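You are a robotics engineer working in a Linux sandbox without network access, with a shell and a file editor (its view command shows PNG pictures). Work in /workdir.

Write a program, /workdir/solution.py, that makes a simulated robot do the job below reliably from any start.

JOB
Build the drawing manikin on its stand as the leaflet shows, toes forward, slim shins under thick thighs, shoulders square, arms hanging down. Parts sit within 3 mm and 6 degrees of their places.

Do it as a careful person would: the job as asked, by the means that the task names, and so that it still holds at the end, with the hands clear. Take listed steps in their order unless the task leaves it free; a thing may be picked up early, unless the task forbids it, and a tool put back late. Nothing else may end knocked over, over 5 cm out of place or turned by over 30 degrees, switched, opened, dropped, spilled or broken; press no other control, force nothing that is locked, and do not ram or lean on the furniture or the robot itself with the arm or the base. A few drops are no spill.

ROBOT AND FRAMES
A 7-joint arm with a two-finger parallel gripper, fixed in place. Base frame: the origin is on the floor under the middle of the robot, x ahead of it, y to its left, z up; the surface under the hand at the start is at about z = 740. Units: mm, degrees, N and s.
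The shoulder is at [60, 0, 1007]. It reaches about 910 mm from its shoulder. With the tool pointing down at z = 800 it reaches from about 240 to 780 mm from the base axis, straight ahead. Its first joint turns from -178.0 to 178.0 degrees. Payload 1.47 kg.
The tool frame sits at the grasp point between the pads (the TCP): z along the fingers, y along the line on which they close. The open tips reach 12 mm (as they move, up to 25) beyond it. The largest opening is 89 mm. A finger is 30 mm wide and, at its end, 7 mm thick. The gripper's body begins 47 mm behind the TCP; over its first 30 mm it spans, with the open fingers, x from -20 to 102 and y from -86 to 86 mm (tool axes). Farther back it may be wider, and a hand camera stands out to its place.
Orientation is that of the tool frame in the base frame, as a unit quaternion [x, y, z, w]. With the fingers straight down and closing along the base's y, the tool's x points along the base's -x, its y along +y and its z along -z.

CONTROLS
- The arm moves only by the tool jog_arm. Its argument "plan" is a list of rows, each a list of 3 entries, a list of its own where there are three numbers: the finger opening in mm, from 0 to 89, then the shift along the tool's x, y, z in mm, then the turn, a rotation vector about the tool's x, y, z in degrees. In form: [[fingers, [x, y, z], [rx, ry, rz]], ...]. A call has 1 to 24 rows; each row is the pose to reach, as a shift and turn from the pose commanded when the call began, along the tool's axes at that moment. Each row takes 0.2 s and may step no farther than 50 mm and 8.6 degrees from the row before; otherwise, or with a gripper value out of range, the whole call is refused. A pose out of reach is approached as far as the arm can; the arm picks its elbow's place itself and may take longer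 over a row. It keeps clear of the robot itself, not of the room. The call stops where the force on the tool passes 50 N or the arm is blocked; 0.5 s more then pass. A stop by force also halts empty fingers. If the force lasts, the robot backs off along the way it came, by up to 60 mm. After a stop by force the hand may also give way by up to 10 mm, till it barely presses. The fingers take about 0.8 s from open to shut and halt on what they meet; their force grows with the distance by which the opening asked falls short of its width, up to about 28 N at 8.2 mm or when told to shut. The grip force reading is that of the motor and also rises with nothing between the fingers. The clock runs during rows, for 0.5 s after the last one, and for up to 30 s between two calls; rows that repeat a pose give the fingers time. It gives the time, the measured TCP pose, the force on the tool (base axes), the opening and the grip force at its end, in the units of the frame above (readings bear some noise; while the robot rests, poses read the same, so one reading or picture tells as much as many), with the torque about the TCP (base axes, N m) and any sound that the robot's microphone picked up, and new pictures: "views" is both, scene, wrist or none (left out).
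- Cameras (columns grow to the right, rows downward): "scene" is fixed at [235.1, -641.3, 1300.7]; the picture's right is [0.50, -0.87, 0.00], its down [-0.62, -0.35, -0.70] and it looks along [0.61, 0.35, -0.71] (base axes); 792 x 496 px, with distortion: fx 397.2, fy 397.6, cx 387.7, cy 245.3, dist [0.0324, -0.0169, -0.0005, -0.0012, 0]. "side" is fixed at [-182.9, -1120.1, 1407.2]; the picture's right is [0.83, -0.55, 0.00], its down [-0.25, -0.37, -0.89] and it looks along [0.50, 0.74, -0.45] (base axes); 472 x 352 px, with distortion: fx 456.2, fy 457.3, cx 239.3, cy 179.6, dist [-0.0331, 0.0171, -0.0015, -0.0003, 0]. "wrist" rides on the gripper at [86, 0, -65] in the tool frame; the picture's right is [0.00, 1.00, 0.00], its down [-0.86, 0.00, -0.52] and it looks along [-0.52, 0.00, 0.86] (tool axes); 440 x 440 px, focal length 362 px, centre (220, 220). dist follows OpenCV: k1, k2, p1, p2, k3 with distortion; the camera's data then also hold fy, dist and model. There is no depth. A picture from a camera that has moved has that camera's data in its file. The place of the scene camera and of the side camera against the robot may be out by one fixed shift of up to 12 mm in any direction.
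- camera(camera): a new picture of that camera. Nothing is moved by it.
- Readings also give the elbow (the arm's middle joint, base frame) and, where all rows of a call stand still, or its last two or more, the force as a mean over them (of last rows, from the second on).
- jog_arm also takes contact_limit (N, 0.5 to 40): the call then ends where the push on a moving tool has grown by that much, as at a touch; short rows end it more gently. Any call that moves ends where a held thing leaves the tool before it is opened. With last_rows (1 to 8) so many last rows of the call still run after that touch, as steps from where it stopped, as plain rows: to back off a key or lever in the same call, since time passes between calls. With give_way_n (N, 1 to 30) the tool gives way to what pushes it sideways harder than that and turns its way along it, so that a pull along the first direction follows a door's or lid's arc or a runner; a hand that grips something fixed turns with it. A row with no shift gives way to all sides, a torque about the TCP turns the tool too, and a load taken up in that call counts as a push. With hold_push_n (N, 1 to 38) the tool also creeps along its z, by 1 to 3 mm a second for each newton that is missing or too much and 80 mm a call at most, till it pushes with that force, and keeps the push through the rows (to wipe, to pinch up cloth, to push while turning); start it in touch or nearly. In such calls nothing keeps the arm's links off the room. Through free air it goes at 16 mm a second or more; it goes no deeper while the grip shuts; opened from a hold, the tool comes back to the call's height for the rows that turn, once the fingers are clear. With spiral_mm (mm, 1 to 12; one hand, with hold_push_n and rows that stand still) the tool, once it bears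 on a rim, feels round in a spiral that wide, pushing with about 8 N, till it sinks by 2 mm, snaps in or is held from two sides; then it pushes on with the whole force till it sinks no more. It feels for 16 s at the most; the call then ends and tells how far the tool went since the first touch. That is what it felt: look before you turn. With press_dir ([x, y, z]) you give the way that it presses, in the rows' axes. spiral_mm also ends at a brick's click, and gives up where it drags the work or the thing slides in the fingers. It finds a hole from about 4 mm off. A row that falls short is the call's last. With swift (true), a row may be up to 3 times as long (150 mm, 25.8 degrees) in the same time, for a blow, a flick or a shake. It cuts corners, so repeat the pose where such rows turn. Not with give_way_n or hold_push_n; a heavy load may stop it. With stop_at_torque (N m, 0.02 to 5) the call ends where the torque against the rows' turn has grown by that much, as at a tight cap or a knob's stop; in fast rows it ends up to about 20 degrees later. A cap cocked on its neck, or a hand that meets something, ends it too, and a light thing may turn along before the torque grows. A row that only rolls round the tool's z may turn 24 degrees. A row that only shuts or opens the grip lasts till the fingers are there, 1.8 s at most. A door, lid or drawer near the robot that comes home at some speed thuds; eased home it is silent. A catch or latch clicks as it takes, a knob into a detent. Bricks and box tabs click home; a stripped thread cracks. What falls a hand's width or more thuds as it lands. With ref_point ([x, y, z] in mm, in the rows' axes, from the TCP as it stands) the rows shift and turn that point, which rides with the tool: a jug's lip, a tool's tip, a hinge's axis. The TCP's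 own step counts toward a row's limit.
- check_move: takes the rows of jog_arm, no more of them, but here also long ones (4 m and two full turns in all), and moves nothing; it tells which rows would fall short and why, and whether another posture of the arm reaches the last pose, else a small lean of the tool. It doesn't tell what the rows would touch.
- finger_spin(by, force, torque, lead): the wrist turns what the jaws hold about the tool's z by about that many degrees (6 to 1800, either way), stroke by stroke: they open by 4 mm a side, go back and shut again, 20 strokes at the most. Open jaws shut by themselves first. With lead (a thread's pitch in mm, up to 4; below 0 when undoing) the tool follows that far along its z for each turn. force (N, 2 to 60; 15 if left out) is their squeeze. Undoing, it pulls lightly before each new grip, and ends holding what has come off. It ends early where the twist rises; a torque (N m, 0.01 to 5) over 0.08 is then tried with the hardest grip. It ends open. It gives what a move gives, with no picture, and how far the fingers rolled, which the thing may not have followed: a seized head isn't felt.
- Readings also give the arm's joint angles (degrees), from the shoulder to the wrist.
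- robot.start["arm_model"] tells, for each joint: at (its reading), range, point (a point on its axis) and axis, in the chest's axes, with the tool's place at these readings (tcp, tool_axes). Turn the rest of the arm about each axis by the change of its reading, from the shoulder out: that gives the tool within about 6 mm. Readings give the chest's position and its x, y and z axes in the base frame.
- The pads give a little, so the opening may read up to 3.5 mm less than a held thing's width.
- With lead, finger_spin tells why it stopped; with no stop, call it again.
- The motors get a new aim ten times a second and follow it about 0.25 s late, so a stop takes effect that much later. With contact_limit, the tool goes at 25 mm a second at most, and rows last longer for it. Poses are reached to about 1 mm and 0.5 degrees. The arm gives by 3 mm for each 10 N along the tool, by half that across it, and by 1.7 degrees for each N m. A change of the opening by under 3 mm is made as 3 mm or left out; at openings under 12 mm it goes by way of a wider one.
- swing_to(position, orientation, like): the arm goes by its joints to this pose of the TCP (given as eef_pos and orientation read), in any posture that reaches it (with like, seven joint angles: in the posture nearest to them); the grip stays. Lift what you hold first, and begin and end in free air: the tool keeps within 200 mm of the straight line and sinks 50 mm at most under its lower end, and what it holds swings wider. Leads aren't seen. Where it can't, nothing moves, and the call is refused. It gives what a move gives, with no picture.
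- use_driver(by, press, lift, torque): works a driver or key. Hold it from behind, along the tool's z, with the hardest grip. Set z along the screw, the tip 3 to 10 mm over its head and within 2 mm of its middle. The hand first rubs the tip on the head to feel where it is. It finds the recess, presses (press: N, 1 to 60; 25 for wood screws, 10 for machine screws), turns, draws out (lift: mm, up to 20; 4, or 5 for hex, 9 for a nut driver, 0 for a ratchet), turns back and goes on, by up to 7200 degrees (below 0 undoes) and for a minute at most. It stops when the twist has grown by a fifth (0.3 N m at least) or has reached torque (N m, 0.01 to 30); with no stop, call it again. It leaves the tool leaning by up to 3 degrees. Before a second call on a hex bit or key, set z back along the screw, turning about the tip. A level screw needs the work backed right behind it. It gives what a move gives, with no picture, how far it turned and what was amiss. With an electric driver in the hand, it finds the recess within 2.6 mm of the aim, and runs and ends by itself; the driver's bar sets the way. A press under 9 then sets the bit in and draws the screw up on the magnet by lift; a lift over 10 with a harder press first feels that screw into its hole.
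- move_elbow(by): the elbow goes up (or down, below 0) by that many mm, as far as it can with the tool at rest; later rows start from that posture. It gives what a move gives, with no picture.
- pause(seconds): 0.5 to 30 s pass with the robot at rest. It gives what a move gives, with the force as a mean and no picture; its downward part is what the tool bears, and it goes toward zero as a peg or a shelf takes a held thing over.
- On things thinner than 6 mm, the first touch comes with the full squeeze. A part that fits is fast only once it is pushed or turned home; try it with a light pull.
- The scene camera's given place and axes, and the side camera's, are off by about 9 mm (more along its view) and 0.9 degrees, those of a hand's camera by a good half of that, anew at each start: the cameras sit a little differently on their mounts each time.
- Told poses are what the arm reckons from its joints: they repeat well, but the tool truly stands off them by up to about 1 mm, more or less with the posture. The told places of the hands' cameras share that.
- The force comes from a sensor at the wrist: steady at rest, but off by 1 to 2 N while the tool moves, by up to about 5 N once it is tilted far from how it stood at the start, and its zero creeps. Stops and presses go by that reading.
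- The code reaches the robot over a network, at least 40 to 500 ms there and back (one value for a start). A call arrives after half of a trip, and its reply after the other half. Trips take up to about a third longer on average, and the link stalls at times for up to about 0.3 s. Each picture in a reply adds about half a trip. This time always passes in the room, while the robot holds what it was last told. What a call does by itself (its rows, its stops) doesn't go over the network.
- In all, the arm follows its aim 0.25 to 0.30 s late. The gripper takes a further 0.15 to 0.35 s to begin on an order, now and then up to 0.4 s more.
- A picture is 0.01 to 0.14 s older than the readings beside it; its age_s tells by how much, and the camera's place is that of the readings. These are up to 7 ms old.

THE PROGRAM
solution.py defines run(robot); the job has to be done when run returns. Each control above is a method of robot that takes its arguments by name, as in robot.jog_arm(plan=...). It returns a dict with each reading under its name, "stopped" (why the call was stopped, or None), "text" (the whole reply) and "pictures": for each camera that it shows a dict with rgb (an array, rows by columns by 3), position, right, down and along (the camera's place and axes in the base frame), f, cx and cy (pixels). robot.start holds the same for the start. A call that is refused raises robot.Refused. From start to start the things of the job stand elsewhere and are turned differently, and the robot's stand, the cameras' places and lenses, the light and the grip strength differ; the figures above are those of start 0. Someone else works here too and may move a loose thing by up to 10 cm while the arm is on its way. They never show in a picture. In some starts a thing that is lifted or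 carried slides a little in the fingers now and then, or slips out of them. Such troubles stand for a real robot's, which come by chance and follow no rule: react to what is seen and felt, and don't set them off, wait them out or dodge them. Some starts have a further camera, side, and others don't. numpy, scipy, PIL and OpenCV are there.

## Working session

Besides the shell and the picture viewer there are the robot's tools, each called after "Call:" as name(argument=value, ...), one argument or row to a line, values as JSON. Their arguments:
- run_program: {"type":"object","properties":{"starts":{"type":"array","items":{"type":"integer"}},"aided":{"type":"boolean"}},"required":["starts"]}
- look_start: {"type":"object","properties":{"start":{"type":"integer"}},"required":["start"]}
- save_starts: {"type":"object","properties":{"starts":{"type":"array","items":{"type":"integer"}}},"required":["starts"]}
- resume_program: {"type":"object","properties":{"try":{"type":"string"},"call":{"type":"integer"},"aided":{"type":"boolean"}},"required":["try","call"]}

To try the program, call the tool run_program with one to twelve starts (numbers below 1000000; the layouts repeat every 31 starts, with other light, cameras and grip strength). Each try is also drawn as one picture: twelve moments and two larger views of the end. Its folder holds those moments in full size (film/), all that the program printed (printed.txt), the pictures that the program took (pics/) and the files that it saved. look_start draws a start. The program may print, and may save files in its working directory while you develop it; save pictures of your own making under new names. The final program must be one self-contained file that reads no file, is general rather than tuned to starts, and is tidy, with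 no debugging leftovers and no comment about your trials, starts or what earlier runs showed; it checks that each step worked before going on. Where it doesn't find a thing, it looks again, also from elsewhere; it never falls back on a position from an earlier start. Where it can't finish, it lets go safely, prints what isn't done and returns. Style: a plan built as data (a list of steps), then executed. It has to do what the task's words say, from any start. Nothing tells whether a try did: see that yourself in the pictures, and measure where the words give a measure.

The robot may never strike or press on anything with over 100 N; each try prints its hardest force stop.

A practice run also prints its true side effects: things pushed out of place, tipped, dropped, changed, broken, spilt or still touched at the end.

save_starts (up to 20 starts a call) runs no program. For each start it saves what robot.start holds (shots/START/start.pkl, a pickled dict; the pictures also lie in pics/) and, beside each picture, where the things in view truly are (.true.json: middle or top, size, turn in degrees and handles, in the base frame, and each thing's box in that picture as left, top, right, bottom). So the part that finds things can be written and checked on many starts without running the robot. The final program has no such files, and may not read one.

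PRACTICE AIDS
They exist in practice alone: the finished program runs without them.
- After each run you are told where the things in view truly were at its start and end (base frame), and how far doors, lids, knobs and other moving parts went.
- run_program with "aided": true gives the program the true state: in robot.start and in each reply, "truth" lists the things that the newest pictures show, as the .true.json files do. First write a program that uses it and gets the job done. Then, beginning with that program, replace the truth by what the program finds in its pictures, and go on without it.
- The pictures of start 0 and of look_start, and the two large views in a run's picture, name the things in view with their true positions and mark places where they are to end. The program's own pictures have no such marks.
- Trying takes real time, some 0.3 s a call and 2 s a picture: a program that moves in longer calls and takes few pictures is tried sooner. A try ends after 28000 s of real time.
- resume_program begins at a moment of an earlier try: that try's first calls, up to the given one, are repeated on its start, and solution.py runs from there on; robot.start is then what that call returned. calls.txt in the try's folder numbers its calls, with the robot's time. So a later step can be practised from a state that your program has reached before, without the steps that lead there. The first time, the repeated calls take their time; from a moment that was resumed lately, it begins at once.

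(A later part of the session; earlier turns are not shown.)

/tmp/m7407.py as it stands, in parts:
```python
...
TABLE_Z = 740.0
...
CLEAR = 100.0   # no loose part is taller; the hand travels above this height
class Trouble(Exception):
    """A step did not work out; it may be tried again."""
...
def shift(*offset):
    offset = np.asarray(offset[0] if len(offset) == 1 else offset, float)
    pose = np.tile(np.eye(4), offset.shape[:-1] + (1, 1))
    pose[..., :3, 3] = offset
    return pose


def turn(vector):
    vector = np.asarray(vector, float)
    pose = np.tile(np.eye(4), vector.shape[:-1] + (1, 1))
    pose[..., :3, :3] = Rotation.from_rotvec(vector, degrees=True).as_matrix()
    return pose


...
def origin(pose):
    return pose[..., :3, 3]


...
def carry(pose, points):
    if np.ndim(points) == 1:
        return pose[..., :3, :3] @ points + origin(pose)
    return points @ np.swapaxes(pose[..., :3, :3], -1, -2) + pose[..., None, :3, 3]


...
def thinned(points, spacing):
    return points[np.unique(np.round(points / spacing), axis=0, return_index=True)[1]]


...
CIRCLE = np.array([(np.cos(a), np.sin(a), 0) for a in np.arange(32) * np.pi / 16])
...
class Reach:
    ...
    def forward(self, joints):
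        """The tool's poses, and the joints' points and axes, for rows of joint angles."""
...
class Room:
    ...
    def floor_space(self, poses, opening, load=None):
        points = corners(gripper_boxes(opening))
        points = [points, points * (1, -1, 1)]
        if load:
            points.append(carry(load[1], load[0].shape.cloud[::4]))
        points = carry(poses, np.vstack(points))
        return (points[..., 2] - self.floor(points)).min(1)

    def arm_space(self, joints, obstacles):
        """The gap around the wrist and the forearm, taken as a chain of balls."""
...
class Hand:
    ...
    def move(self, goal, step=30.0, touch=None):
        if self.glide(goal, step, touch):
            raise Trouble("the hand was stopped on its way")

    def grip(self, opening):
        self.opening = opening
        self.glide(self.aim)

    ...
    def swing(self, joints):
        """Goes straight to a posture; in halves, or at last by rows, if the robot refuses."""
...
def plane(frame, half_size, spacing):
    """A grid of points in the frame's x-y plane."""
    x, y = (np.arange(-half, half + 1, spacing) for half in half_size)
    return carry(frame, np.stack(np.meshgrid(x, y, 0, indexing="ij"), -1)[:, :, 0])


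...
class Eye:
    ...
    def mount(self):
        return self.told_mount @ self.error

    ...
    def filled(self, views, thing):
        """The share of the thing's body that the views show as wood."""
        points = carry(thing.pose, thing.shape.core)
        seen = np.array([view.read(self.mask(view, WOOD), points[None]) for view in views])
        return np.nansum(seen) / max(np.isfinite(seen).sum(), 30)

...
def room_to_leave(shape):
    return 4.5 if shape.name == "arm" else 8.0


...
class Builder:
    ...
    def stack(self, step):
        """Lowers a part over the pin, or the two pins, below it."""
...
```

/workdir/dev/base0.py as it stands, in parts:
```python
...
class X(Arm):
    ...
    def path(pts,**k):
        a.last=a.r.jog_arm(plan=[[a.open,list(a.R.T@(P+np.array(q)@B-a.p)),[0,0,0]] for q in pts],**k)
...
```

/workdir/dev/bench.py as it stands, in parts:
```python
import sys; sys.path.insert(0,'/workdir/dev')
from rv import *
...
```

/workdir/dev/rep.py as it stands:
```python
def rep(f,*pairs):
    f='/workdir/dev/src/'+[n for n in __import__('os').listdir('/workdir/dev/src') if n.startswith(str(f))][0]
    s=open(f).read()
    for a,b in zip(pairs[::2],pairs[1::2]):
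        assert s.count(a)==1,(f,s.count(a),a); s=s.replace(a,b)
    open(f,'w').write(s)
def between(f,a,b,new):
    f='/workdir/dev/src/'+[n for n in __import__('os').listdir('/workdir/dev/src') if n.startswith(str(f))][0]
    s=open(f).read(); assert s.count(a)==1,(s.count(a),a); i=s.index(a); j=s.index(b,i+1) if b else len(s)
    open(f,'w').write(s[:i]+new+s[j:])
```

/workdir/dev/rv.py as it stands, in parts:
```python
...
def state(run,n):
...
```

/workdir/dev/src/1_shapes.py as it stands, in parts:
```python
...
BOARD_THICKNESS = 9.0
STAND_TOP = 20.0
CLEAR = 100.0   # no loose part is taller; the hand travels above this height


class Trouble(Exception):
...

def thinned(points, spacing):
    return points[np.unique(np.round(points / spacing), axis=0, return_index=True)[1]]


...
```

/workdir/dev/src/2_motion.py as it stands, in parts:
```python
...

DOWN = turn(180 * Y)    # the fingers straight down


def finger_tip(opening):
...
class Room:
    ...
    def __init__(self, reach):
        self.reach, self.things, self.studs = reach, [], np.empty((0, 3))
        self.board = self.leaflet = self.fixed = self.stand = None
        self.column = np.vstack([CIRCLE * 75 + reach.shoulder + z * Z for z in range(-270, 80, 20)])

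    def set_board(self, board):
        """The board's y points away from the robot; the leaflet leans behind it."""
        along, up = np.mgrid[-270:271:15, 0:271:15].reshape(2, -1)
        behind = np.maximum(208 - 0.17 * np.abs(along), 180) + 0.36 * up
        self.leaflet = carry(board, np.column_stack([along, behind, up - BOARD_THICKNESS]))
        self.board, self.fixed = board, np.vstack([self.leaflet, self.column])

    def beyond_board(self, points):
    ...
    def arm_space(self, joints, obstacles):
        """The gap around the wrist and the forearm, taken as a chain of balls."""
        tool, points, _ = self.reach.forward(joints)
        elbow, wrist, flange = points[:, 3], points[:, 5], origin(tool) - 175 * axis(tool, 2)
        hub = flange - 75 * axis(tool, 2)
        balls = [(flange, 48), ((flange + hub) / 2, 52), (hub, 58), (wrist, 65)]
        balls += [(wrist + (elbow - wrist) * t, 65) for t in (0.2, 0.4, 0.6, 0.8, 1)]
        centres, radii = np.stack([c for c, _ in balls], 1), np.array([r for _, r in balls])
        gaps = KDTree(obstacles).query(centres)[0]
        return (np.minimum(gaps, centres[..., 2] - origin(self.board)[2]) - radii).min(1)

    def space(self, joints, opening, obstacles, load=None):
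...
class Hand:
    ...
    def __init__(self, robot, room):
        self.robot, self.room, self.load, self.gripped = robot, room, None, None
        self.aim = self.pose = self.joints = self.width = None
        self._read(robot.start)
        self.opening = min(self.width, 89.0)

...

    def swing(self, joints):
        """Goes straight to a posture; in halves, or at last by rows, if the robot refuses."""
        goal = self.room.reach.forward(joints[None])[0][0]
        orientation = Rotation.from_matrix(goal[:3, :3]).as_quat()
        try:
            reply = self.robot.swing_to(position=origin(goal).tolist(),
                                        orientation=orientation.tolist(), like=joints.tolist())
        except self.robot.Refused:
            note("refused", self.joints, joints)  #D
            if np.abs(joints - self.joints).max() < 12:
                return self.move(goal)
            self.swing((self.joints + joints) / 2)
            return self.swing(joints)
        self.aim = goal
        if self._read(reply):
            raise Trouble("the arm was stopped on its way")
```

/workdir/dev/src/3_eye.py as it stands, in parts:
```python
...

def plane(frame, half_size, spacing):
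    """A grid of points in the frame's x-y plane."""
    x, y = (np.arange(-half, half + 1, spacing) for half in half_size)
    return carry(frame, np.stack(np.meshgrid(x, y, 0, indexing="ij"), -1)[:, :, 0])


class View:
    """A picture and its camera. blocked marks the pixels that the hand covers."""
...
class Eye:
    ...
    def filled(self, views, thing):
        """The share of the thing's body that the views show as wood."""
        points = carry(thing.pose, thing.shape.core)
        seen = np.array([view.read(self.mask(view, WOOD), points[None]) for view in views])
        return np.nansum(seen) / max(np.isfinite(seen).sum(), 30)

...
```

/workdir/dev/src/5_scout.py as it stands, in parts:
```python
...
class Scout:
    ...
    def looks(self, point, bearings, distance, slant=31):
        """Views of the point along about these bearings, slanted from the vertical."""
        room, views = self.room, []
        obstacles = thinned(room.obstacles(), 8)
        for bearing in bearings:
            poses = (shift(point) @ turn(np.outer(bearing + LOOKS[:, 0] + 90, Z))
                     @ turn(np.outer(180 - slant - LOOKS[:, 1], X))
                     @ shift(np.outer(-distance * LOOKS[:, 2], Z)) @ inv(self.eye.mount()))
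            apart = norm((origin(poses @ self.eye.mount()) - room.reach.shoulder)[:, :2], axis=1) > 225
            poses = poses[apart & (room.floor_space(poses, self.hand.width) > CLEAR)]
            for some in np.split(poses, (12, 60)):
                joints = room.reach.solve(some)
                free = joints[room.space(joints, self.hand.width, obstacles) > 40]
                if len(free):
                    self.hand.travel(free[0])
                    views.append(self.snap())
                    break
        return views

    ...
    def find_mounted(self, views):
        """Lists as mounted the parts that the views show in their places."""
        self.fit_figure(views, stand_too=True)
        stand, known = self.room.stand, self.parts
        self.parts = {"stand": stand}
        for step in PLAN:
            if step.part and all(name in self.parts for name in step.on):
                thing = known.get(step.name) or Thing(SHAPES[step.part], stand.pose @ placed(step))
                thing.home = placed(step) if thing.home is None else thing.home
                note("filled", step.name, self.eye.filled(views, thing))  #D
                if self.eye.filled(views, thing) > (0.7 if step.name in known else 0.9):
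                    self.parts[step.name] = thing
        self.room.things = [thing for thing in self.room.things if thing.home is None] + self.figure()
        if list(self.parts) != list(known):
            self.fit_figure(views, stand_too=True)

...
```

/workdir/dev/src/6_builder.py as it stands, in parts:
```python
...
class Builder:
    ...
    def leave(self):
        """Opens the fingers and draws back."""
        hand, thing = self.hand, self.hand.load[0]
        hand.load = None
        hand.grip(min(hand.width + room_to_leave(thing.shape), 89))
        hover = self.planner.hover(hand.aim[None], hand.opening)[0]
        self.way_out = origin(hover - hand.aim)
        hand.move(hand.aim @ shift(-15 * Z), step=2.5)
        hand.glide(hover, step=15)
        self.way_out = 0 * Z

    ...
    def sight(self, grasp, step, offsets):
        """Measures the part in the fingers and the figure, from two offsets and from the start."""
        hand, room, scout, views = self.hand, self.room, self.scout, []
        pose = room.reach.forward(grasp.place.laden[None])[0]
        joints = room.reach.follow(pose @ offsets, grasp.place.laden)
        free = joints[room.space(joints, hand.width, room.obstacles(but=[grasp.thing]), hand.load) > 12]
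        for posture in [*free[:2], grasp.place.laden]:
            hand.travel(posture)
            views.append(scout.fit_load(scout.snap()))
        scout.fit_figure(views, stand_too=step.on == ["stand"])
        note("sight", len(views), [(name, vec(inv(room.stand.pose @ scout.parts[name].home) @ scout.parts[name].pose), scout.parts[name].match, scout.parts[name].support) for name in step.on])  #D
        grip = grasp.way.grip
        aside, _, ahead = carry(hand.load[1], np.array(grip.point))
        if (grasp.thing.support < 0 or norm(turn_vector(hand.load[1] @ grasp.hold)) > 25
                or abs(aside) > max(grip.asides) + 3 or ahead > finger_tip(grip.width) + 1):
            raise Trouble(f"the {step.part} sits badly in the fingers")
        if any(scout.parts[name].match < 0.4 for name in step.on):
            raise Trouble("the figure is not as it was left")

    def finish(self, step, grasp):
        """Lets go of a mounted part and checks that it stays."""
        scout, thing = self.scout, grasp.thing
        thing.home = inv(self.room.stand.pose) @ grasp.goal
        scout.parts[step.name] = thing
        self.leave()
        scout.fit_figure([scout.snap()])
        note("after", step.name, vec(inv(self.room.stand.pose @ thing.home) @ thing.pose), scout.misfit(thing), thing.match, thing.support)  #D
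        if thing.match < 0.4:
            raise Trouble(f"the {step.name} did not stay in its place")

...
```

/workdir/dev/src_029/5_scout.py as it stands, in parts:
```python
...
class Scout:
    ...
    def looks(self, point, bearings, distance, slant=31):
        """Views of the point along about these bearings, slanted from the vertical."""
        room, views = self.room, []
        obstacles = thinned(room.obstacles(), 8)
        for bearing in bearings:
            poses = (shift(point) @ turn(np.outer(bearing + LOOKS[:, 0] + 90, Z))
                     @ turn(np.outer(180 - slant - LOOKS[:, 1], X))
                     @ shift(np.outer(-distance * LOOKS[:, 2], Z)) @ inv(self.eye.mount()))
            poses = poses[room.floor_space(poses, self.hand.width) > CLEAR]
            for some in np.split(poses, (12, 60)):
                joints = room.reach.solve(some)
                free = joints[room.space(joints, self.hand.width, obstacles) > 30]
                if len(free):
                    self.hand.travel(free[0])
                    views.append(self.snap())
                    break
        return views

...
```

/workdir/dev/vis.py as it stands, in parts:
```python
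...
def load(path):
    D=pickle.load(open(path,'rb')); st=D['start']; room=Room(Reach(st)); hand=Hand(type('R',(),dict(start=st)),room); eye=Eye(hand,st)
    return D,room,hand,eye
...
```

```bash
cd /workdir/dev; export OMP_NUM_THREADS=1; cat > tmp/e1.py <<'E'
import sys; sys.path.insert(0,'/workdir/dev')
from rep import *
rep(1,'''STAND_TOP = 20.0
''','''STAND_TOP = 20.0
WALL = 630.0    # a wall stands at least this far left of the board's middle
MAST = np.array([-105.0, 175.0, TABLE_Z])   # the foot of the post on the robot's pedestal
''')
rep(2,'''        self.column = np.vstack([CIRCLE * 75 + reach.shoulder + z * Z for z in range(-270, 80, 20)])
''','''        self.robot = np.vstack([CIRCLE * 75 + reach.shoulder + z * Z for z in range(-270, 80, 20)]
                               + [CIRCLE[::2] * 35 + MAST + z * Z for z in range(0, 800, 25)])
''','''        self.board, self.fixed = board, np.vstack([self.leaflet, self.column])
''','''        wall = plane(board @ shift(-WALL, -100, 350) @ turn(90 * Y), (350, 450), 25).reshape(-1, 3)
        self.board, self.fixed = board, np.vstack([self.leaflet, wall, self.robot])
''','''        """The gap around the wrist and the forearm, taken as a chain of balls."""
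        tool, points, _ = self.reach.forward(joints)
''','''        """The gap around the wrist and the forearm, taken as a chain of balls.

        The upper arm and the elbow's bulge come near nothing but the mast.
        """
        tool, points, axes = self.reach.forward(joints)
''','''        return (np.minimum(gaps, centres[..., 2] - origin(self.board)[2]) - radii).min(1)
''','''        gaps = (np.minimum(gaps, centres[..., 2] - origin(self.board)[2]) - radii).min(1)
        upper = [*np.linspace(points[:, 1], elbow, 7), elbow - 40 * axes[:, 3]]
        return np.minimum(gaps, norm((upper - MAST)[..., :2], axis=2).min(0) - 100)
''',"    def swing(self, joints):","    def swing(self, joints, splits=2):",
'''            if np.abs(joints - self.joints).max() < 12:
                return self.move(goal)
            self.swing((self.joints + joints) / 2)
            return self.swing(joints)
''','''            if not splits:
                return self.move(goal)
            self.swing((self.joints + joints) / 2, splits - 1)
            return self.swing(joints, splits - 1)
''')
p='''def plane(frame, half_size, spacing):
    """A grid of points in the frame's x-y plane."""
    x, y = (np.arange(-half, half + 1, spacing) for half in half_size)
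    return carry(frame, np.stack(np.meshgrid(x, y, 0, indexing="ij"), -1)[:, :, 0])


'''
rep(3,p,''); rep(1,"def thinned(",p+"def thinned(")
rep(3,'''        """The share of the thing's body that the views show as wood."""''','''        """The share of the thing's body that the views show as wood; NaN if they hardly show it."""''',
"        return np.nansum(seen) / max(np.isfinite(seen).sum(), 30)","        return np.nanmean(seen) if np.isfinite(seen).sum() > 30 else np.nan")
rep(5,'''                if self.eye.filled(views, thing) > (0.7 if step.name in known else 0.9):
''','''                share = self.eye.filled(views, thing)
                if share > 0.9 or step.name in known and not share < 0.6:
''','''            apart = norm((origin(poses @ self.eye.mount()) - room.reach.shoulder)[:, :2], axis=1) > 225
            poses = poses[apart & (room.floor_space(poses, self.hand.width) > CLEAR)]
''','''            poses = poses[room.floor_space(poses, self.hand.width) > CLEAR]
''','''        room, views = self.room, []
        obstacles = thinned''','''        room, views = self.room, []
        if self.hand.opening < OPEN:
            self.hand.grip(OPEN)
        obstacles = thinned''')
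rep(2,"DOWN = turn(180 * Y)    # the fingers straight down\n","DOWN = turn(180 * Y)    # the fingers straight down\nOPEN = 88.0\n","self.opening = min(self.width, 89.0)","self.opening = min(self.width, OPEN)")
rep(6,"min(hand.width + room_to_leave(thing.shape), 89)","min(hand.width + room_to_leave(thing.shape), OPEN)",
"        if thing.match < 0.4:\n            raise Trouble(f\"the {step.name} did not stay in its place\")","        if thing.support < -15:\n            raise Trouble(f\"the {step.name} did not stay in its place\")",
"any(scout.parts[name].match < 0.4 for name in step.on)","any(scout.parts[name].support < -15 for name in step.on)")
E
python tmp/e1.py; python - <<'E'
from bench import *
R,OK=pickle.load(open('/tmp/q.pkl','rb')); b,_=state('029_0',20); r=b.room
print(r.reach.forward(R[:1])[2][0,3], r.arm_space(R,r.robot), np.sort(r.arm_space(OK,r.robot))[:12])
E
sed -n '/ 56 filled right shin/,/ 62 TROUBLE/p' ../runs/031_start13/notes.txt | cut -c10-90; grep -B3 "figure is not as" ../runs/031_start7/notes.txt | cut -c1-150
```

```text
[0.94 0.34 0.  ] [ -5.08 -47.62 -47.62 -71.01 -12.16 -34.63] [-9.7   0.64  3.94  4.    4.03 11.16 11.23 12.23 12.23 14.09 16.34 17.89]
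filled right shin 0.00
patch 300 hips [232.4  512.38 764.6 ] [0. 0. 1.] 1.07 1.00
patch 259 arm [780.95 138.85 758.07] [ 0.27 -0.96  0.03] 1.00 1.00
patch 217 chest [642.58 399.18 781.78] [ 0. -0.  1.] 1.07 1.00
patch 112 foot [411.62 403.58 756.82] [ 0.02  0.32 -0.95] 0.90 0.94
patch 107 foot [414.65 516.04 757.21] [ 0. -0.  1.] 1.08 1.00
patch 100 waist ball [270.25 416.11 759.06] [0.01 0.   1.  ] 1.08 1.00
patch 62 foot [248.97 725.1  757.21] [-0. -0.  1.] 0.55 0.59
patch 54 head [520.   179.32 778.63] [ 0. -0.  1.] 1.00 1.00
patch 49 thigh [516.45 315.09 787.92] [-0.  0.  1.] 1.04 1.00
patch 47 thigh [574.55 352.91 787.92] [ 0. -0.  1.] 1.08 1.00
patch 45 arm [187.56 663.73 757.7 ] [ 0.29 -0.96  0.02] 0.35 0.42
patch 26 shin [594.54 511.91 783.98] [0. 0. 1.] 1.05 1.00
patch 25 shin [416.23 356.64 783.98] [-0.  0.  1.] 1.06 1.00
patch 62 arm [256.28 732.26 758.91] [ 0.29 -0.96  0.03] 0.36 0.45
patch 45 arm [195.55 671.64 756.96] [ 0.3  -0.95  0.03] 0.37 0.46
refused [ 92.5  41.1   2.5  70.  -17.8  65.4   8. ] [111.83  41.43   0.    70.02 
TROUBLE the arm was stopped on its way
1040  65 load thigh [-0.06 -0.28  0.5   0.14 -0.16  0.31] 0.95 0.39 128.00
1044  66 load thigh [ 0.01 -0.17  0.22  0.15 -0.38  0.11] 1.00 0.36 89.00
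1044  66 sight 3 ((right shin [-0.02  0.13  0.03 -0.04  0.01  0.08] 0.00 0.00))
1044  66 TROUBLE the figure is not as it was left
```

```bash
cd /workdir/dev; wc -l src/*; ls; ls tmp; ls /workdir/runs | tail -30
```

```text
  289 src/1_shapes.py
  310 src/2_motion.py
  399 src/3_eye.py
  216 src/4_grasps.py
  245 src/5_scout.py
  372 src/6_builder.py
 1831 total
base0.py
bench.py
build.py
crop.py
devtail.py
exp0.py
feat0.py
fit0.pkl
fit0.py
kin0.py
lay.py
lib0.py
mont.py
refit.py
rep.py
resume.py
run1.py
rv.py
shape0.py
shapes.json
shapes_out.json
sheet.py
src
src_029
tail2.py
tmp
truth.py
up.py
vis.py
b1.py
cont.py
e1.py
f1.py
f2.py
f3.py
f4.py
f5.py
init.py
init1.pkl
init13.pkl
init21.pkl
init3.pkl
init30.pkl
init4.pkl
init8.pkl
init9.pkl
lay.py
lay2.py
slips.py
survey.py
t1.py
t2.py
t3.py
t4.py
t5.py
t6.py
t7.py
023_start2
023_start5
023_start6
024_start5
025_start0
026_start0
026_start2
026_start5
026_start6
027_start0
028_start0
029_start0
029_start2
029_start4
029_start5
029_start6
029_start9
030_start0
031_start1
031_start10
031_start13
031_start14
031_start2
031_start20
031_start21
031_start25
031_start3
031_start30
031_start7
031_start8
```

```bash
cd /workdir/dev; cat src/1_shapes.py
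```

```text
"""Builds the drawing manikin on its stand.

Every part is found by fitting its outline to pictures of the wrist camera, on the
board and again in the fingers. PLAN lists the leaflet's steps; run() executes them.
Units are mm, degrees and N; a pose is a 4 x 4 matrix.
"""
from collections import Counter, namedtuple
from functools import cache
from itertools import permutations, product

import cv2
import numpy as np
from numpy.linalg import inv, norm
from scipy.ndimage import gaussian_filter1d
from scipy.sparse.csgraph import dijkstra
from scipy.spatial import ConvexHull, KDTree
from scipy.spatial.distance import cdist
from scipy.spatial.transform import Rotation

# ------------------------------------------------------------------------------- plan

# A place is x, y, z and a turn in the figure's frame: x along the stand's pins, toes
# towards -y, z up from the board. "on" names the pins' owners, "depth" is the pins' length.
Step = namedtuple("Step", "name action part place on depth", defaults=(None, None, (), 0))

PLAN = [
    Step("free hand", "free_hand"),
    Step("overview", "take_stock"),
    Step("stand", "set_stand"),
    Step("left foot", "stack", "foot", (20, 0, 20, 0), ["stand"], 30),
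    Step("right foot", "stack", "foot", (-20, 0, 20, 0), ["stand"], 30),
    Step("left shin", "stack", "shin", (20, 0, 36, 0), ["stand"], 14),
    Step("right shin", "stack", "shin", (-20, 0, 36, 0), ["stand"], 14),
    Step("left thigh", "stack", "thigh", (20, 0, 106, 0), ["left shin"], 14),
    Step("right thigh", "stack", "thigh", (-20, 0, 106, 0), ["right shin"], 14),
    Step("hips", "stack", "hips", (0, 0, 184, 0), ["left thigh", "right thigh"], 14),
    Step("waist ball", "stack", "waist ball", (0, 0, 218, 0), ["hips"], 34),
    Step("chest", "stack", "chest", (0, 0, 238, 0), ["hips"], 14),
    Step("head", "stack", "head", (0, 0, 300, 0), ["chest"], 14),
    Step("left arm", "hang", "arm", (40.7, 0, 158.3, 0), ["chest"], 17),
    Step("right arm", "hang", "arm", (-40.7, 0, 158.3, 180), ["chest"], 17),
    Step("last look", "inspect"),
]
TRIES = 6

TABLE_Z = 740.0
BOARD_SIZE = np.array([880.0, 320.0])
BOARD_THICKNESS = 9.0
STAND_TOP = 20.0
WALL = 630.0    # a wall stands at least this far left of the board's middle
MAST = np.array([-105.0, 175.0, TABLE_Z])   # the foot of the post on the robot's pedestal
CLEAR = 100.0   # no loose part is taller; the hand travels above this height


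class Trouble(Exception):
    """A step did not work out; it may be tried again."""


# --------------------------------------------------------------------------- geometry

X, Y, Z = np.eye(3)
RANDOM = np.random.default_rng(0)


def unit(v):
    return v / norm(v, axis=-1, keepdims=True)


def shift(*offset):
    offset = np.asarray(offset[0] if len(offset) == 1 else offset, float)
    pose = np.tile(np.eye(4), offset.shape[:-1] + (1, 1))
    pose[..., :3, 3] = offset
    return pose


def turn(vector):
    vector = np.asarray(vector, float)
    pose = np.tile(np.eye(4), vector.shape[:-1] + (1, 1))
    pose[..., :3, :3] = Rotation.from_rotvec(vector, degrees=True).as_matrix()
    return pose


def motion(change):
    return shift(change[:3]) @ turn(change[3:])


def turn_vector(pose):
    return Rotation.from_matrix(pose[..., :3, :3]).as_rotvec(degrees=True)


def turn_between(a, b):
    """The shortest turn that takes direction a to direction b."""
    axis = np.cross(a, b)
    if norm(axis) < 1e-9:
        return turn(X * (0 if a @ b > 0 else 180))
    return turn(unit(axis) * np.degrees(np.arctan2(norm(axis), a @ b)))


def angle(a, b):
    return np.degrees(np.arccos(np.clip((unit(a) * unit(b)).sum(-1), -1, 1)))


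def heading(v):
    return np.degrees(np.arctan2(v[..., 1], v[..., 0]))


def wrap(degrees, period=360):
    return (degrees + period / 2) % period - period / 2


def origin(pose):
    return pose[..., :3, 3]


def axis(pose, index):
    return pose[..., :3, index]


def carry(pose, points):
    if np.ndim(points) == 1:
        return pose[..., :3, :3] @ points + origin(pose)
    return points @ np.swapaxes(pose[..., :3, :3], -1, -2) + pose[..., None, :3, 3]


def about(frame, change):
    """A change given in the axes of a frame, as a change in the base frame."""
    return frame @ change @ inv(frame)


def level(pose):
    """The pose turned upright about its origin."""
    return about(shift(origin(pose)), turn_between(axis(pose, 2), Z)) @ pose


def placed(step):
    """The pose that the step's part is to have in the figure's frame."""
    return shift(step.place[:3]) @ turn(Z * step.place[3])


def plane(frame, half_size, spacing):
    """A grid of points in the frame's x-y plane."""
    x, y = (np.arange(-half, half + 1, spacing) for half in half_size)
    return carry(frame, np.stack(np.meshgrid(x, y, 0, indexing="ij"), -1)[:, :, 0])


def thinned(points, spacing):
    return points[np.unique(np.round(points / spacing), axis=0, return_index=True)[1]]


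# ------------------------------------------------------------------------------ parts

WOOD, WALNUT, STEEL, HOLE = range(4)
CIRCLE = np.array([(np.cos(a), np.sin(a), 0) for a in np.arange(32) * np.pi / 16])

# A grip: the point to hold, the closing directions (degrees from the part's x), the
# width there, how far the finger tips should pass the point, a cost, how far the fingers
# may be pitched about their closing line, and how far aside from the point they may be.
Grip = namedtuple("Grip", "point directions width bite cost pitches asides",
                  defaults=(0, range(-105, 106, 15), (0, 9, -9)))
ALL_ROUND = tuple(range(0, 360, 15))


def lathe(profile, depth=1.0, material=WOOD, place=np.eye(4)):
    """Convex slices of a turned body; the profile lists heights and radii."""
    rings = [carry(place, CIRCLE * (r, r * depth, 0) + z * Z) for z, r in profile]
    return [(np.vstack(pair), material) for pair in zip(rings, rings[1:])]


def pin(root, tip, place=np.eye(4)):
    return lathe([(root, 2.95), (tip - 1.8, 2.95), (tip, 1.85)], 1, STEEL, place)


def skin(points):
    """Points spread over the surface of a convex piece."""
    triangles = points[ConvexHull(points).simplices]
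    areas = norm(np.cross(*(triangles[:, 1:] - triangles[:, :1]).transpose(1, 0, 2)), axis=1)
    chosen = RANDOM.choice(triangles, int(areas.sum() / 12), p=areas / areas.sum())
    return (chosen * RANDOM.dirichlet((1, 1, 1), len(chosen))[..., None]).sum(1)


def hole(centre, outward):
    return [(carry(shift(centre) @ turn_between(Z, outward), CIRCLE * 3.05), outward)]


class Shape:
    """A part as convex pieces in its own frame, z up from its foot.

    rests: roughly the directions that can point up while it lies or stands on a flat top.
    turns: the turns about its z that leave it the same.
    """

    def __init__(self, name, pieces, grips, rests, turns=ALL_ROUND, holes=()):
        self.name, self.pieces, self.grips, self.holes = name, pieces, grips, holes
        self.turns, self.round = turns, turns == ALL_ROUND
        self.points = np.vstack([points for points, _ in pieces])
        solids = [points for points, material in pieces if material in (WOOD, WALNUT)]
        volumes = [ConvexHull(points).volume for points in solids]
        self.volume = sum(volumes)
        self.centre = np.average([p.mean(0) for p in solids], axis=0, weights=volumes)
        self.cloud = thinned(np.vstack([self.points] + [skin(points) for points, _ in pieces]), 4)
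        self.box = np.array([[self.points.min(0), self.points.max(0)]])
        spread = RANDOM.uniform(*self.box[0], (1500, 3))
        faces = [ConvexHull(points).equations for points in solids]
        inside = np.any([(spread @ f[:, :3].T + f[:, 3]).max(1) < 0 for f in faces], axis=0)
        self.core = spread[inside][:120]
        self.tips = [points[32:].mean(0) for points, material in pieces if material == STEEL][1::2]
        faces = -ConvexHull(self.points).equations[:, :3]
        self.rests = [faces[np.argmax(faces @ rest)] for rest in rests]

    def resting(self, up, yaw, x, y, floor):
        """The pose in which the part rests with its centre over x, y."""
        pose = turn(Z * yaw) @ turn_between(up, Z)
        centre = pose[:3, :3] @ self.centre
        return shift(x - centre[0], y - centre[1], floor - (self.points @ up).min()) @ pose


FOOT = np.array([(6.5, 11.4, 0), (9.3, 4.7, 0), (10.1, -23.5, 0), (5.4, -35.2, 0),
                 (6.6, 11.9, 11.6), (9.1, 7.2, 13.8), (9.4, -10.2, 12.6), (10.5, -23.7, 8.3),
                 (4.9, -35, 4.2), (6.3, 8.1, 16), (6.8, 5.8, 16), (7.7, -7.5, 16)])
SHOULDER = np.array([31.4, 0, 47.0])    # the hole in the chest
ARM_PIN = np.array([-27.0, 0, 126.55])  # the tip of an arm's pin
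ELBOW = np.array([0, 0, 73.0])          # where the fingers fit between arm and waist

SHAPES = {shape.name: shape for shape in [
    Shape("stand",
          lathe([(0, 52.6), (3.4, 57.7), (12.2, 58.1), (20, 52.2)], material=WALNUT)
          + pin(20, 50, shift(20, 0, 0)) + pin(20, 50, shift(-20, 0, 0)),
          [Grip((0, 0, 38), (0, 180), 46, 13)], [Z], turns=(0, 180)),
    Shape("foot", [(np.vstack([FOOT, FOOT * (-1, 1, 1)]), WOOD)],
          [Grip((0, 9, 6), (0, 180), 19.7, 3, pitches=range(-30, 31, 15), asides=[0]),
           Grip((0, 0, 6), (0, 180), 20.4, 3, cost=35, asides=[0]),
           Grip((0, -10, 7), (0, 180), 21, 4, cost=60),
           Grip((0, -11.5, 3), (90, 270), 47, 4, cost=70)],
          [Z, X, -X, -Z], turns=(0,), holes=hole((0, 0, 16), Z) + hole((0, 0, 0), -Z)),
    Shape("shin",
          lathe([(0, 6.85), (3.4, 7.95), (44.6, 10.95), (49.3, 10.45), (57.3, 7.85), (62.8, 9.7),
                 (66.9, 9.1), (70, 6.9)]) + pin(70, 84),
          [Grip((0, 0, 46), ALL_ROUND, 22, 10)], [Z, (1, 0, 0.07)]),
    Shape("thigh",
          lathe([(0, 8.85), (3.55, 10), (49.9, 14.2), (54.1, 13.65), (61.9, 10.1), (68.7, 12.4),
                 (74.2, 11.6), (78, 8.9)]) + pin(78, 92),
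          [Grip((0, 0, 51), ALL_ROUND, 28.5, 10)], [Z, (1, 0, 0.09)]),
    Shape("hips",
          lathe([(0, 30.6), (2.3, 33.8), (4, 35.1), (19.4, 32.7), (34, 23.4)], 0.586) + pin(34, 68),
          [Grip((0, 0, 9), (90, 270), 40, 6), Grip((0, 0, 19), (90, 270), 39, 5, cost=30),
           Grip((0, 0, 8), (0, 180), 69, 5, cost=40)],
          [Z, (0, 1, -0.1)], turns=(0, 180)),
    Shape("waist ball", lathe([(0, 10.7), (4.9, 15.35), (14.6, 15.5), (20, 11.2)]),
          [Grip((0, 0, 10), ALL_ROUND, 31, 7)], [Z, X],
          holes=hole((0, 0, 20), Z) + hole((0, 0, 0), -Z)),
    Shape("chest",
          lathe([(0, 19.6), (2.4, 22.5), (10, 25.3), (35.6, 31.6), (40.7, 31.8), (53.7, 31.45),
                 (62, 20.4)], 0.648) + pin(62, 76),
          [Grip((0, 0, 44), (90, 270), 40.5, 16), Grip((0, 0, 44), (0, 180), 63, 12, cost=40)],
          [Z, (0, 1, 0.16)], turns=(0, 180),
          holes=hole(SHOULDER, X) + hole(SHOULDER * (-1, 1, 1), -X)),
    Shape("head",
          lathe([(0, 8), (9.8, 7.6), (15.9, 11.9), (31.6, 15.85), (36.7, 15.9), (44.9, 13.85),
                 (47.6, 12.1), (53, 5.3)]),
          [Grip((0, 0, 34), ALL_ROUND, 32, 10)], [Z, (1, 0, 0.25)]),
    Shape("arm",
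          lathe([(0, 2.2), (6, 6.75), (15.4, 7.25), (24, 5.2), (55.1, 8.35), (59.3, 8.15),
                 (67.8, 6.2), (72.9, 7.5), (78.2, 6.6), (107.5, 9.45), (117.8, 7.65),
                 (125.1, 10.2), (128, 10.2), (132.9, 8.65), (136.5, 3.1)])
          + pin(9.5, -ARM_PIN[0], shift(0, 0, ARM_PIN[2]) @ turn(-90 * Y)),
          [Grip(ELBOW, (15, 165), 16.5, 5, pitches=range(60, 121, 15), asides=[0])]
          + [Grip((0, 0, z), (15, 165, 3, 177, 27, 153), width, 5, 40, range(45, 136, 15), [0])
             for z, width in ((45, 16.5), (73, 16.5), (100, 18.7))],
          [(0.26, 1, 0.03), (0.26, -1, 0.03)], turns=(0,)),
]}


class Thing:
    """A part and its pose; home is its pose in the figure's frame once it is mounted."""

    def __init__(self, shape, pose):
        self.shape, self.pose, self.home = shape, pose, None
        self.match = self.marks = self.support = self.missed = 0

    def point(self, local):
        return carry(self.pose, local)

    def centre(self):
        return self.point(self.shape.centre)

    def up(self):
        """The direction in the part's own frame that points up."""
        return self.pose[2, :3]
```

```bash
cd /workdir/dev; cat src/2_motion.py
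```

```text
# ----------------------------------------------------------------------------- motion

DOWN = turn(180 * Y)    # the fingers straight down
OPEN = 88.0


def finger_tip(opening):
    """How far the finger tips reach beyond the TCP."""
    return np.sqrt(55 ** 2 - (opening / 2 - 9) ** 2) - 30


def gripper_boxes(opening):
    """Low and high corners of the gripper's parts on the tool's +y side, fingers first."""
    half, tip = opening / 2, finger_tip(opening)
    return np.array([
        [(-15, half, tip - 42), (15, half + 7, tip)],
        [(-9, half + 7, tip - 45), (9, half + 13, tip - 9)],
        [(-10, half + 2, tip - 60), (10, half + 27, tip - 35)],
        [(-12, half / 2 + 8, -95), (12, 54 + 0.77 * half, tip - 49)],
        [(-22, 0, -75), (22, 47, -45)],
        [(-58, 0, -128), (-30, 25, -72)],
        [(35, 0, -133), (93, 11, -72)],
        [(65, 0, -98), (107, 19, -49)],
        [(-42, 0, -160), (42, 56, -72)]])


def corners(boxes):
    return np.vstack([list(product(*box.T)) for box in boxes])


def folded(points):
    """Points in the tool's frame, mirrored to its +y side."""
    return np.where([0, 1, 0], np.abs(points), points)


def box_distance(points, boxes):
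    """The least distance between any of the points and any of the boxes."""
    points, (low, high) = points.T.copy()[:, None], boxes.transpose(1, 2, 0)[..., None]
    beyond = np.maximum(low - points, points - high)
    return (norm(np.maximum(beyond, 0), axis=0) + np.minimum(beyond.max(0), 0)).min(initial=99)


class Reach:
    """The arm's kinematics. Its postures keep the elbow upright, the third joint at 0."""

    FREE = [0, 1, 3, 4, 5]
    WRISTS = [(0, 70), (80, 80), (-80, 80), (0, -50)]

    def __init__(self, start):
        model = start["arm_model"]
        chest, tool = shift(start["chest position"]), shift(model["tcp"])
        chest[:3, :3] = np.transpose(start["chest axes"])
        tool[:3, :3] = Rotation.from_matrix(np.transpose(model["tool_axes"])).as_matrix()
        self.at, self.limits = np.array(model["at"]), np.array(model["range"]) + (7, -7)
        self.points = carry(chest, np.array(model["point"]))
        self.axes = unit(np.array(model["axis"])) @ chest[:3, :3].T
        self.tool, self.shoulder = chest @ tool, self.points[0]

    def forward(self, joints):
        """The tool's poses, and the joints' points and axes, for rows of joint angles."""
        link, points, axes = np.eye(4), [], []
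        for point, direction, change in zip(self.points, self.axes, (joints - self.at).T):
            link = link @ shift(point) @ turn(np.outer(change, direction)) @ shift(-point)
            points.append(carry(link, point))
            axes.append(link[:, :3, :3] @ direction)
        return link @ self.tool, np.stack(points, 1), np.stack(axes, 1)

    def near(self, poses, seeds):
        """The joint angles for the poses nearest to the seeds; NaN where there are none."""
        joints = np.nan_to_num(np.broadcast_to(seeds, (len(poses), 7)), nan=30.0)
        for _ in range(25):
            tool, points, axes = self.forward(joints)
            tcp, along = origin(tool), axis(tool, 2)
            miss = np.hstack([(origin(poses) - tcp) / 300, axis(poses, 2) - along])
            if np.abs(miss).max(initial=0) < 1e-4:
                break
            rates = np.concatenate([np.cross(axes, tcp[:, None] - points) / 300,
                                    np.cross(axes, along[:, None])], 2)[:, self.FREE]
            square = rates @ rates.transpose(0, 2, 1) + 1e-4 * np.eye(5)
            step = np.linalg.solve(square, rates @ miss[..., None])[..., 0]
            step /= np.maximum(1, np.abs(step).max(1, keepdims=True) / 0.4)
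            joints[:, self.FREE] += np.degrees(step)
            joints = np.clip(joints, *self.limits.T)
        joints[:, 6] = wrap(joints[:, 6] + turn_vector(inv(tool) @ poses)[:, 2])
        good = ((np.abs(miss).max(1) < 1e-3) & (np.abs(joints[:, 6]) < self.limits[6, 1])
                & (norm(points[:, 5] - self.shoulder, axis=1) < 635))
        return np.where(good[:, None] & np.isfinite(seeds), joints, np.nan)

    def solve(self, poses):
        joints = np.full((len(poses), 7), np.nan)
        wrists = origin(poses) - 200 * axis(poses, 2) - self.shoulder
        for roll, pitch in self.WRISTS:
            left = np.isnan(joints[:, 0]) & (norm(wrists, axis=1) < 750)
            if left.any():
                seeds = np.tile([0.0, 0, 0, 120, roll, pitch, 0], (left.sum(), 1))
                seeds[:, 0] = heading(wrists[left])
                joints[left] = self.near(poses[left], seeds)
        return joints

    def follow(self, poses, joints):
        """Like near, for a short straight move: no joint may have to jump."""
        result = self.near(poses, joints)
        return np.where((np.abs(result - joints).max(1) < 45)[:, None], result, np.nan)

    def strain(self, joints):
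        """A cost for a joint near its limit, a straight elbow, a straight or flipped wrist."""
        margins = np.hstack([joints - self.limits[:, 0], self.limits[:, 1] - joints,
                             np.abs(joints[:, 3:4]) - 25, np.abs(joints[:, 5:6]) - 5])
        return np.maximum(15 - margins, 0).sum(1) + 20 * (joints[:, 5] < 0)


class Room:
    """What is known of the surroundings, and how much space a pose leaves."""

    def __init__(self, reach):
        self.reach, self.things, self.studs = reach, [], np.empty((0, 3))
        self.board = self.leaflet = self.fixed = self.stand = None
        self.robot = np.vstack([CIRCLE * 75 + reach.shoulder + z * Z for z in range(-270, 80, 20)]
                               + [CIRCLE[::2] * 35 + MAST + z * Z for z in range(0, 800, 25)])

    def set_board(self, board):
        """The board's y points away from the robot; the leaflet leans behind it."""
        along, up = np.mgrid[-270:271:15, 0:271:15].reshape(2, -1)
        behind = np.maximum(208 - 0.17 * np.abs(along), 180) + 0.36 * up
        self.leaflet = carry(board, np.column_stack([along, behind, up - BOARD_THICKNESS]))
        wall = plane(board @ shift(-WALL, -100, 350) @ turn(90 * Y), (350, 450), 25).reshape(-1, 3)
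        self.board, self.fixed = board, np.vstack([self.leaflet, wall, self.robot])

    def beyond_board(self, points):
        return (np.abs(carry(inv(self.board), points)[..., :2]) - BOARD_SIZE / 2).max(-1)

    def floor(self, points):
        """The height of the table, the board or the stand under the points."""
        height = origin(self.board)[2] - BOARD_THICKNESS * (self.beyond_board(points) > 2)
        if self.stand is None:
            return height
        return height + STAND_TOP * (norm((points - origin(self.stand.pose))[..., :2], axis=-1) < 53)

    def obstacles(self, but=()):
        clouds = [carry(thing.pose, thing.shape.cloud) for thing in self.things if thing not in but]
        return np.vstack([self.fixed, self.studs] + clouds)

    def gripper_space(self, poses, opening, obstacles, load=None):
        """The gap between the obstacles and the gripper with its load (thing, pose in it)."""
        boxes, space = gripper_boxes(opening), np.empty(len(poses))
        for i, distances in enumerate(cdist(carry(poses, -60 * Z), obstacles)):
            local = carry(inv(poses[i]), obstacles[distances < (210 if load else 160)])
            space[i] = box_distance(folded(local), boxes)
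            if load:
                space[i] = min(space[i], box_distance(carry(inv(load[1]), local), load[0].shape.box))
        return space

    def floor_space(self, poses, opening, load=None):
        points = corners(gripper_boxes(opening))
        points = [points, points * (1, -1, 1)]
        if load:
            points.append(carry(load[1], load[0].shape.cloud[::4]))
        points = carry(poses, np.vstack(points))
        return (points[..., 2] - self.floor(points)).min(1)

    def arm_space(self, joints, obstacles):
        """The gap around the wrist and the forearm, taken as a chain of balls.

        The upper arm and the elbow's bulge come near nothing but the mast.
        """
        tool, points, axes = self.reach.forward(joints)
        elbow, wrist, flange = points[:, 3], points[:, 5], origin(tool) - 175 * axis(tool, 2)
        hub = flange - 75 * axis(tool, 2)
        balls = [(flange, 48), ((flange + hub) / 2, 52), (hub, 58), (wrist, 65)]
        balls += [(wrist + (elbow - wrist) * t, 65) for t in (0.2, 0.4, 0.6, 0.8, 1)]
        centres, radii = np.stack([c for c, _ in balls], 1), np.array([r for _, r in balls])
        gaps = KDTree(obstacles).query(centres)[0]
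        gaps = (np.minimum(gaps, centres[..., 2] - origin(self.board)[2]) - radii).min(1)
        upper = [*np.linspace(points[:, 1], elbow, 7), elbow - 40 * axes[:, 3]]
        return np.minimum(gaps, norm((upper - MAST)[..., :2], axis=2).min(0) - 100)

    def space(self, joints, opening, obstacles, load=None):
        """The least gap in each posture; far below zero where there is no posture."""
        space, known = np.full(len(joints), -99.0), np.isfinite(joints[:, 0])
        if known.any():
            poses = self.reach.forward(joints[known])[0]
            space[known] = np.min([self.gripper_space(poses, opening, obstacles, load),
                                   self.floor_space(poses, opening, load),
                                   self.arm_space(joints[known], obstacles)], axis=0)
        return space

    def route(self, start, goal, opening, load=None):
        """Postures from start to goal that free straight moves of the joints connect."""
        obstacles = thinned(self.obstacles(but=load[:1] if load else ()), 8)
        ends = np.array([start, goal])
        end_poses = self.reach.forward(ends)[0]
        end_space = self.space(ends, opening, obstacles, load)
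        lowest = min(CLEAR, *self.floor_space(end_poses, opening, load)) - 15

        def free(joints):
            poses = self.reach.forward(joints)[0]
            away = norm(origin(poses)[:, None] - origin(end_poses), axis=2)
            needed = np.minimum(25, (end_space - 2 + 0.15 * away).min(1))
            return ((self.space(joints, opening, obstacles, load) > needed)
                    & (self.floor_space(poses, opening, load) > lowest))

        def clear(a, b):
            return free(np.linspace(a, b, 3 + int(np.abs(b - a) @ (.7, .7, .5, .6, .3, .4, .15))))

        if clear(start, goal).all():
            return [start, goal]
        nodes = [self.reach.near(shift(lift * Z - back * axis(end_poses, 2)) @ end_poses, ends)
                 for lift in (0, 60, 140, 240) for back in (0, 60, 140) if lift or back]
        nodes.append(start + (goal - start) * RANDOM.uniform(0, 1, (160, 1))
                     + RANDOM.normal((0, -15, 0, 0, 0, 0, 0), (20, 20, 0, 25, 10, 25, 0), (160, 7)))
        nodes = np.clip(np.vstack(nodes), *self.reach.limits.T)
        nodes = nodes[np.isfinite(nodes[:, 0])]
        nodes = np.vstack([ends, nodes[free(nodes)]])
        lengths = 15 + norm((nodes[:, None] - nodes) * (1, 1, 1, 1, .5, .7, .2), axis=2)
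        lengths[0, 1], checked = np.inf, set()
        for _ in range(400):
            before, path = dijkstra(lengths, indices=0, return_predecessors=True)[1], [1]
            if before[1] < 0:
                break
            while path[0]:
                path.insert(0, before[path[0]])
            for a, b in zip(path, path[1:]):
                if (a, b) not in checked and not clear(nodes[a], nodes[b]).all():
                    lengths[a, b] = np.inf
                    break
                checked.add((a, b))
            else:
                return list(nodes[path])
        raise Trouble("there is no free way for the arm")


class Hand:
    """The robot's moves. aim is the pose last commanded, pose the one measured.

    load is the part in the fingers with its pose in the tool's frame; gripped is that
    pose as it was when the fingers closed.
    """

    def __init__(self, robot, room):
        self.robot, self.room, self.load, self.gripped = robot, room, None, None
        self.aim = self.pose = self.joints = self.width = None
        self._read(robot.start)
        self.opening = min(self.width, OPEN)

    def _read(self, reply):
        """Takes in the readings; tells whether the move fell short of the aim."""
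        before, self.width = self.width, reply["gripper_width"]
        self.joints, self.pose = np.array(reply["joint angles"]), shift(reply["eef_pos"])
        self.pose[:3, :3] = Rotation.from_quat(reply["orientation"]).as_matrix()
        short = self.aim is None or reply["stopped"] or norm(origin(self.aim - self.pose)) > 4
        if short:
            self.aim = self.pose
        if self.load:
            self.load[0].pose = self.pose @ self.load[1]
            if self.width < before - 5:
                raise Trouble(f"the {self.load[0].shape.name} slipped in the fingers")
        return bool(short)

    def glide(self, goal, step=30.0, touch=None):
        """Moves straight to the goal; tells whether a touch or a stop ended the move."""
        options = {"contact_limit": touch} if touch else {}
        while True:
            change = inv(self.aim) @ goal
            change = np.concatenate([origin(change), turn_vector(change)])
            count = int(max(norm(change[:3]) / step, norm(change[3:]) / 6)) + 1
            rows = np.outer(np.arange(1, min(count, 24) + 1) / count, change)
            plan = [[float(self.opening), row[:3].tolist(), row[3:].tolist()] for row in rows]
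            reply = self.robot.jog_arm(plan=plan, **options)
            self.aim = self.aim @ motion(rows[-1])
            short = self._read(reply)
            if short or count <= 24:
                return short

    def move(self, goal, step=30.0, touch=None):
        if self.glide(goal, step, touch):
            raise Trouble("the hand was stopped on its way")

    def grip(self, opening):
        self.opening = opening
        self.glide(self.aim)

    def rest(self):
        self._read(self.robot.pause(seconds=0.5))

    def travel(self, joints):
        """Goes through free air to a posture."""
        route = self.room.route(self.joints, joints, self.width, self.load)
        for a, b in zip(route, route[1:]):
            count = int(np.max(np.abs(b - a) / (55, 35, 35, 35, 55, 45, 170))) + 1
            for posture in np.linspace(a, b, count + 1)[1:]:
                self.swing(posture)

    def swing(self, joints, splits=2):
        """Goes straight to a posture; in halves, or at last by rows, if the robot refuses."""
        goal = self.room.reach.forward(joints[None])[0][0]
        orientation = Rotation.from_matrix(goal[:3, :3]).as_quat()
        try:
            reply = self.robot.swing_to(position=origin(goal).tolist(),
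                                        orientation=orientation.tolist(), like=joints.tolist())
        except self.robot.Refused:
            note("refused", self.joints, joints)  #D
            if not splits:
                return self.move(goal)
            self.swing((self.joints + joints) / 2, splits - 1)
            return self.swing(joints, splits - 1)
        self.aim = goal
        if self._read(reply):
            raise Trouble("the arm was stopped on its way")
```

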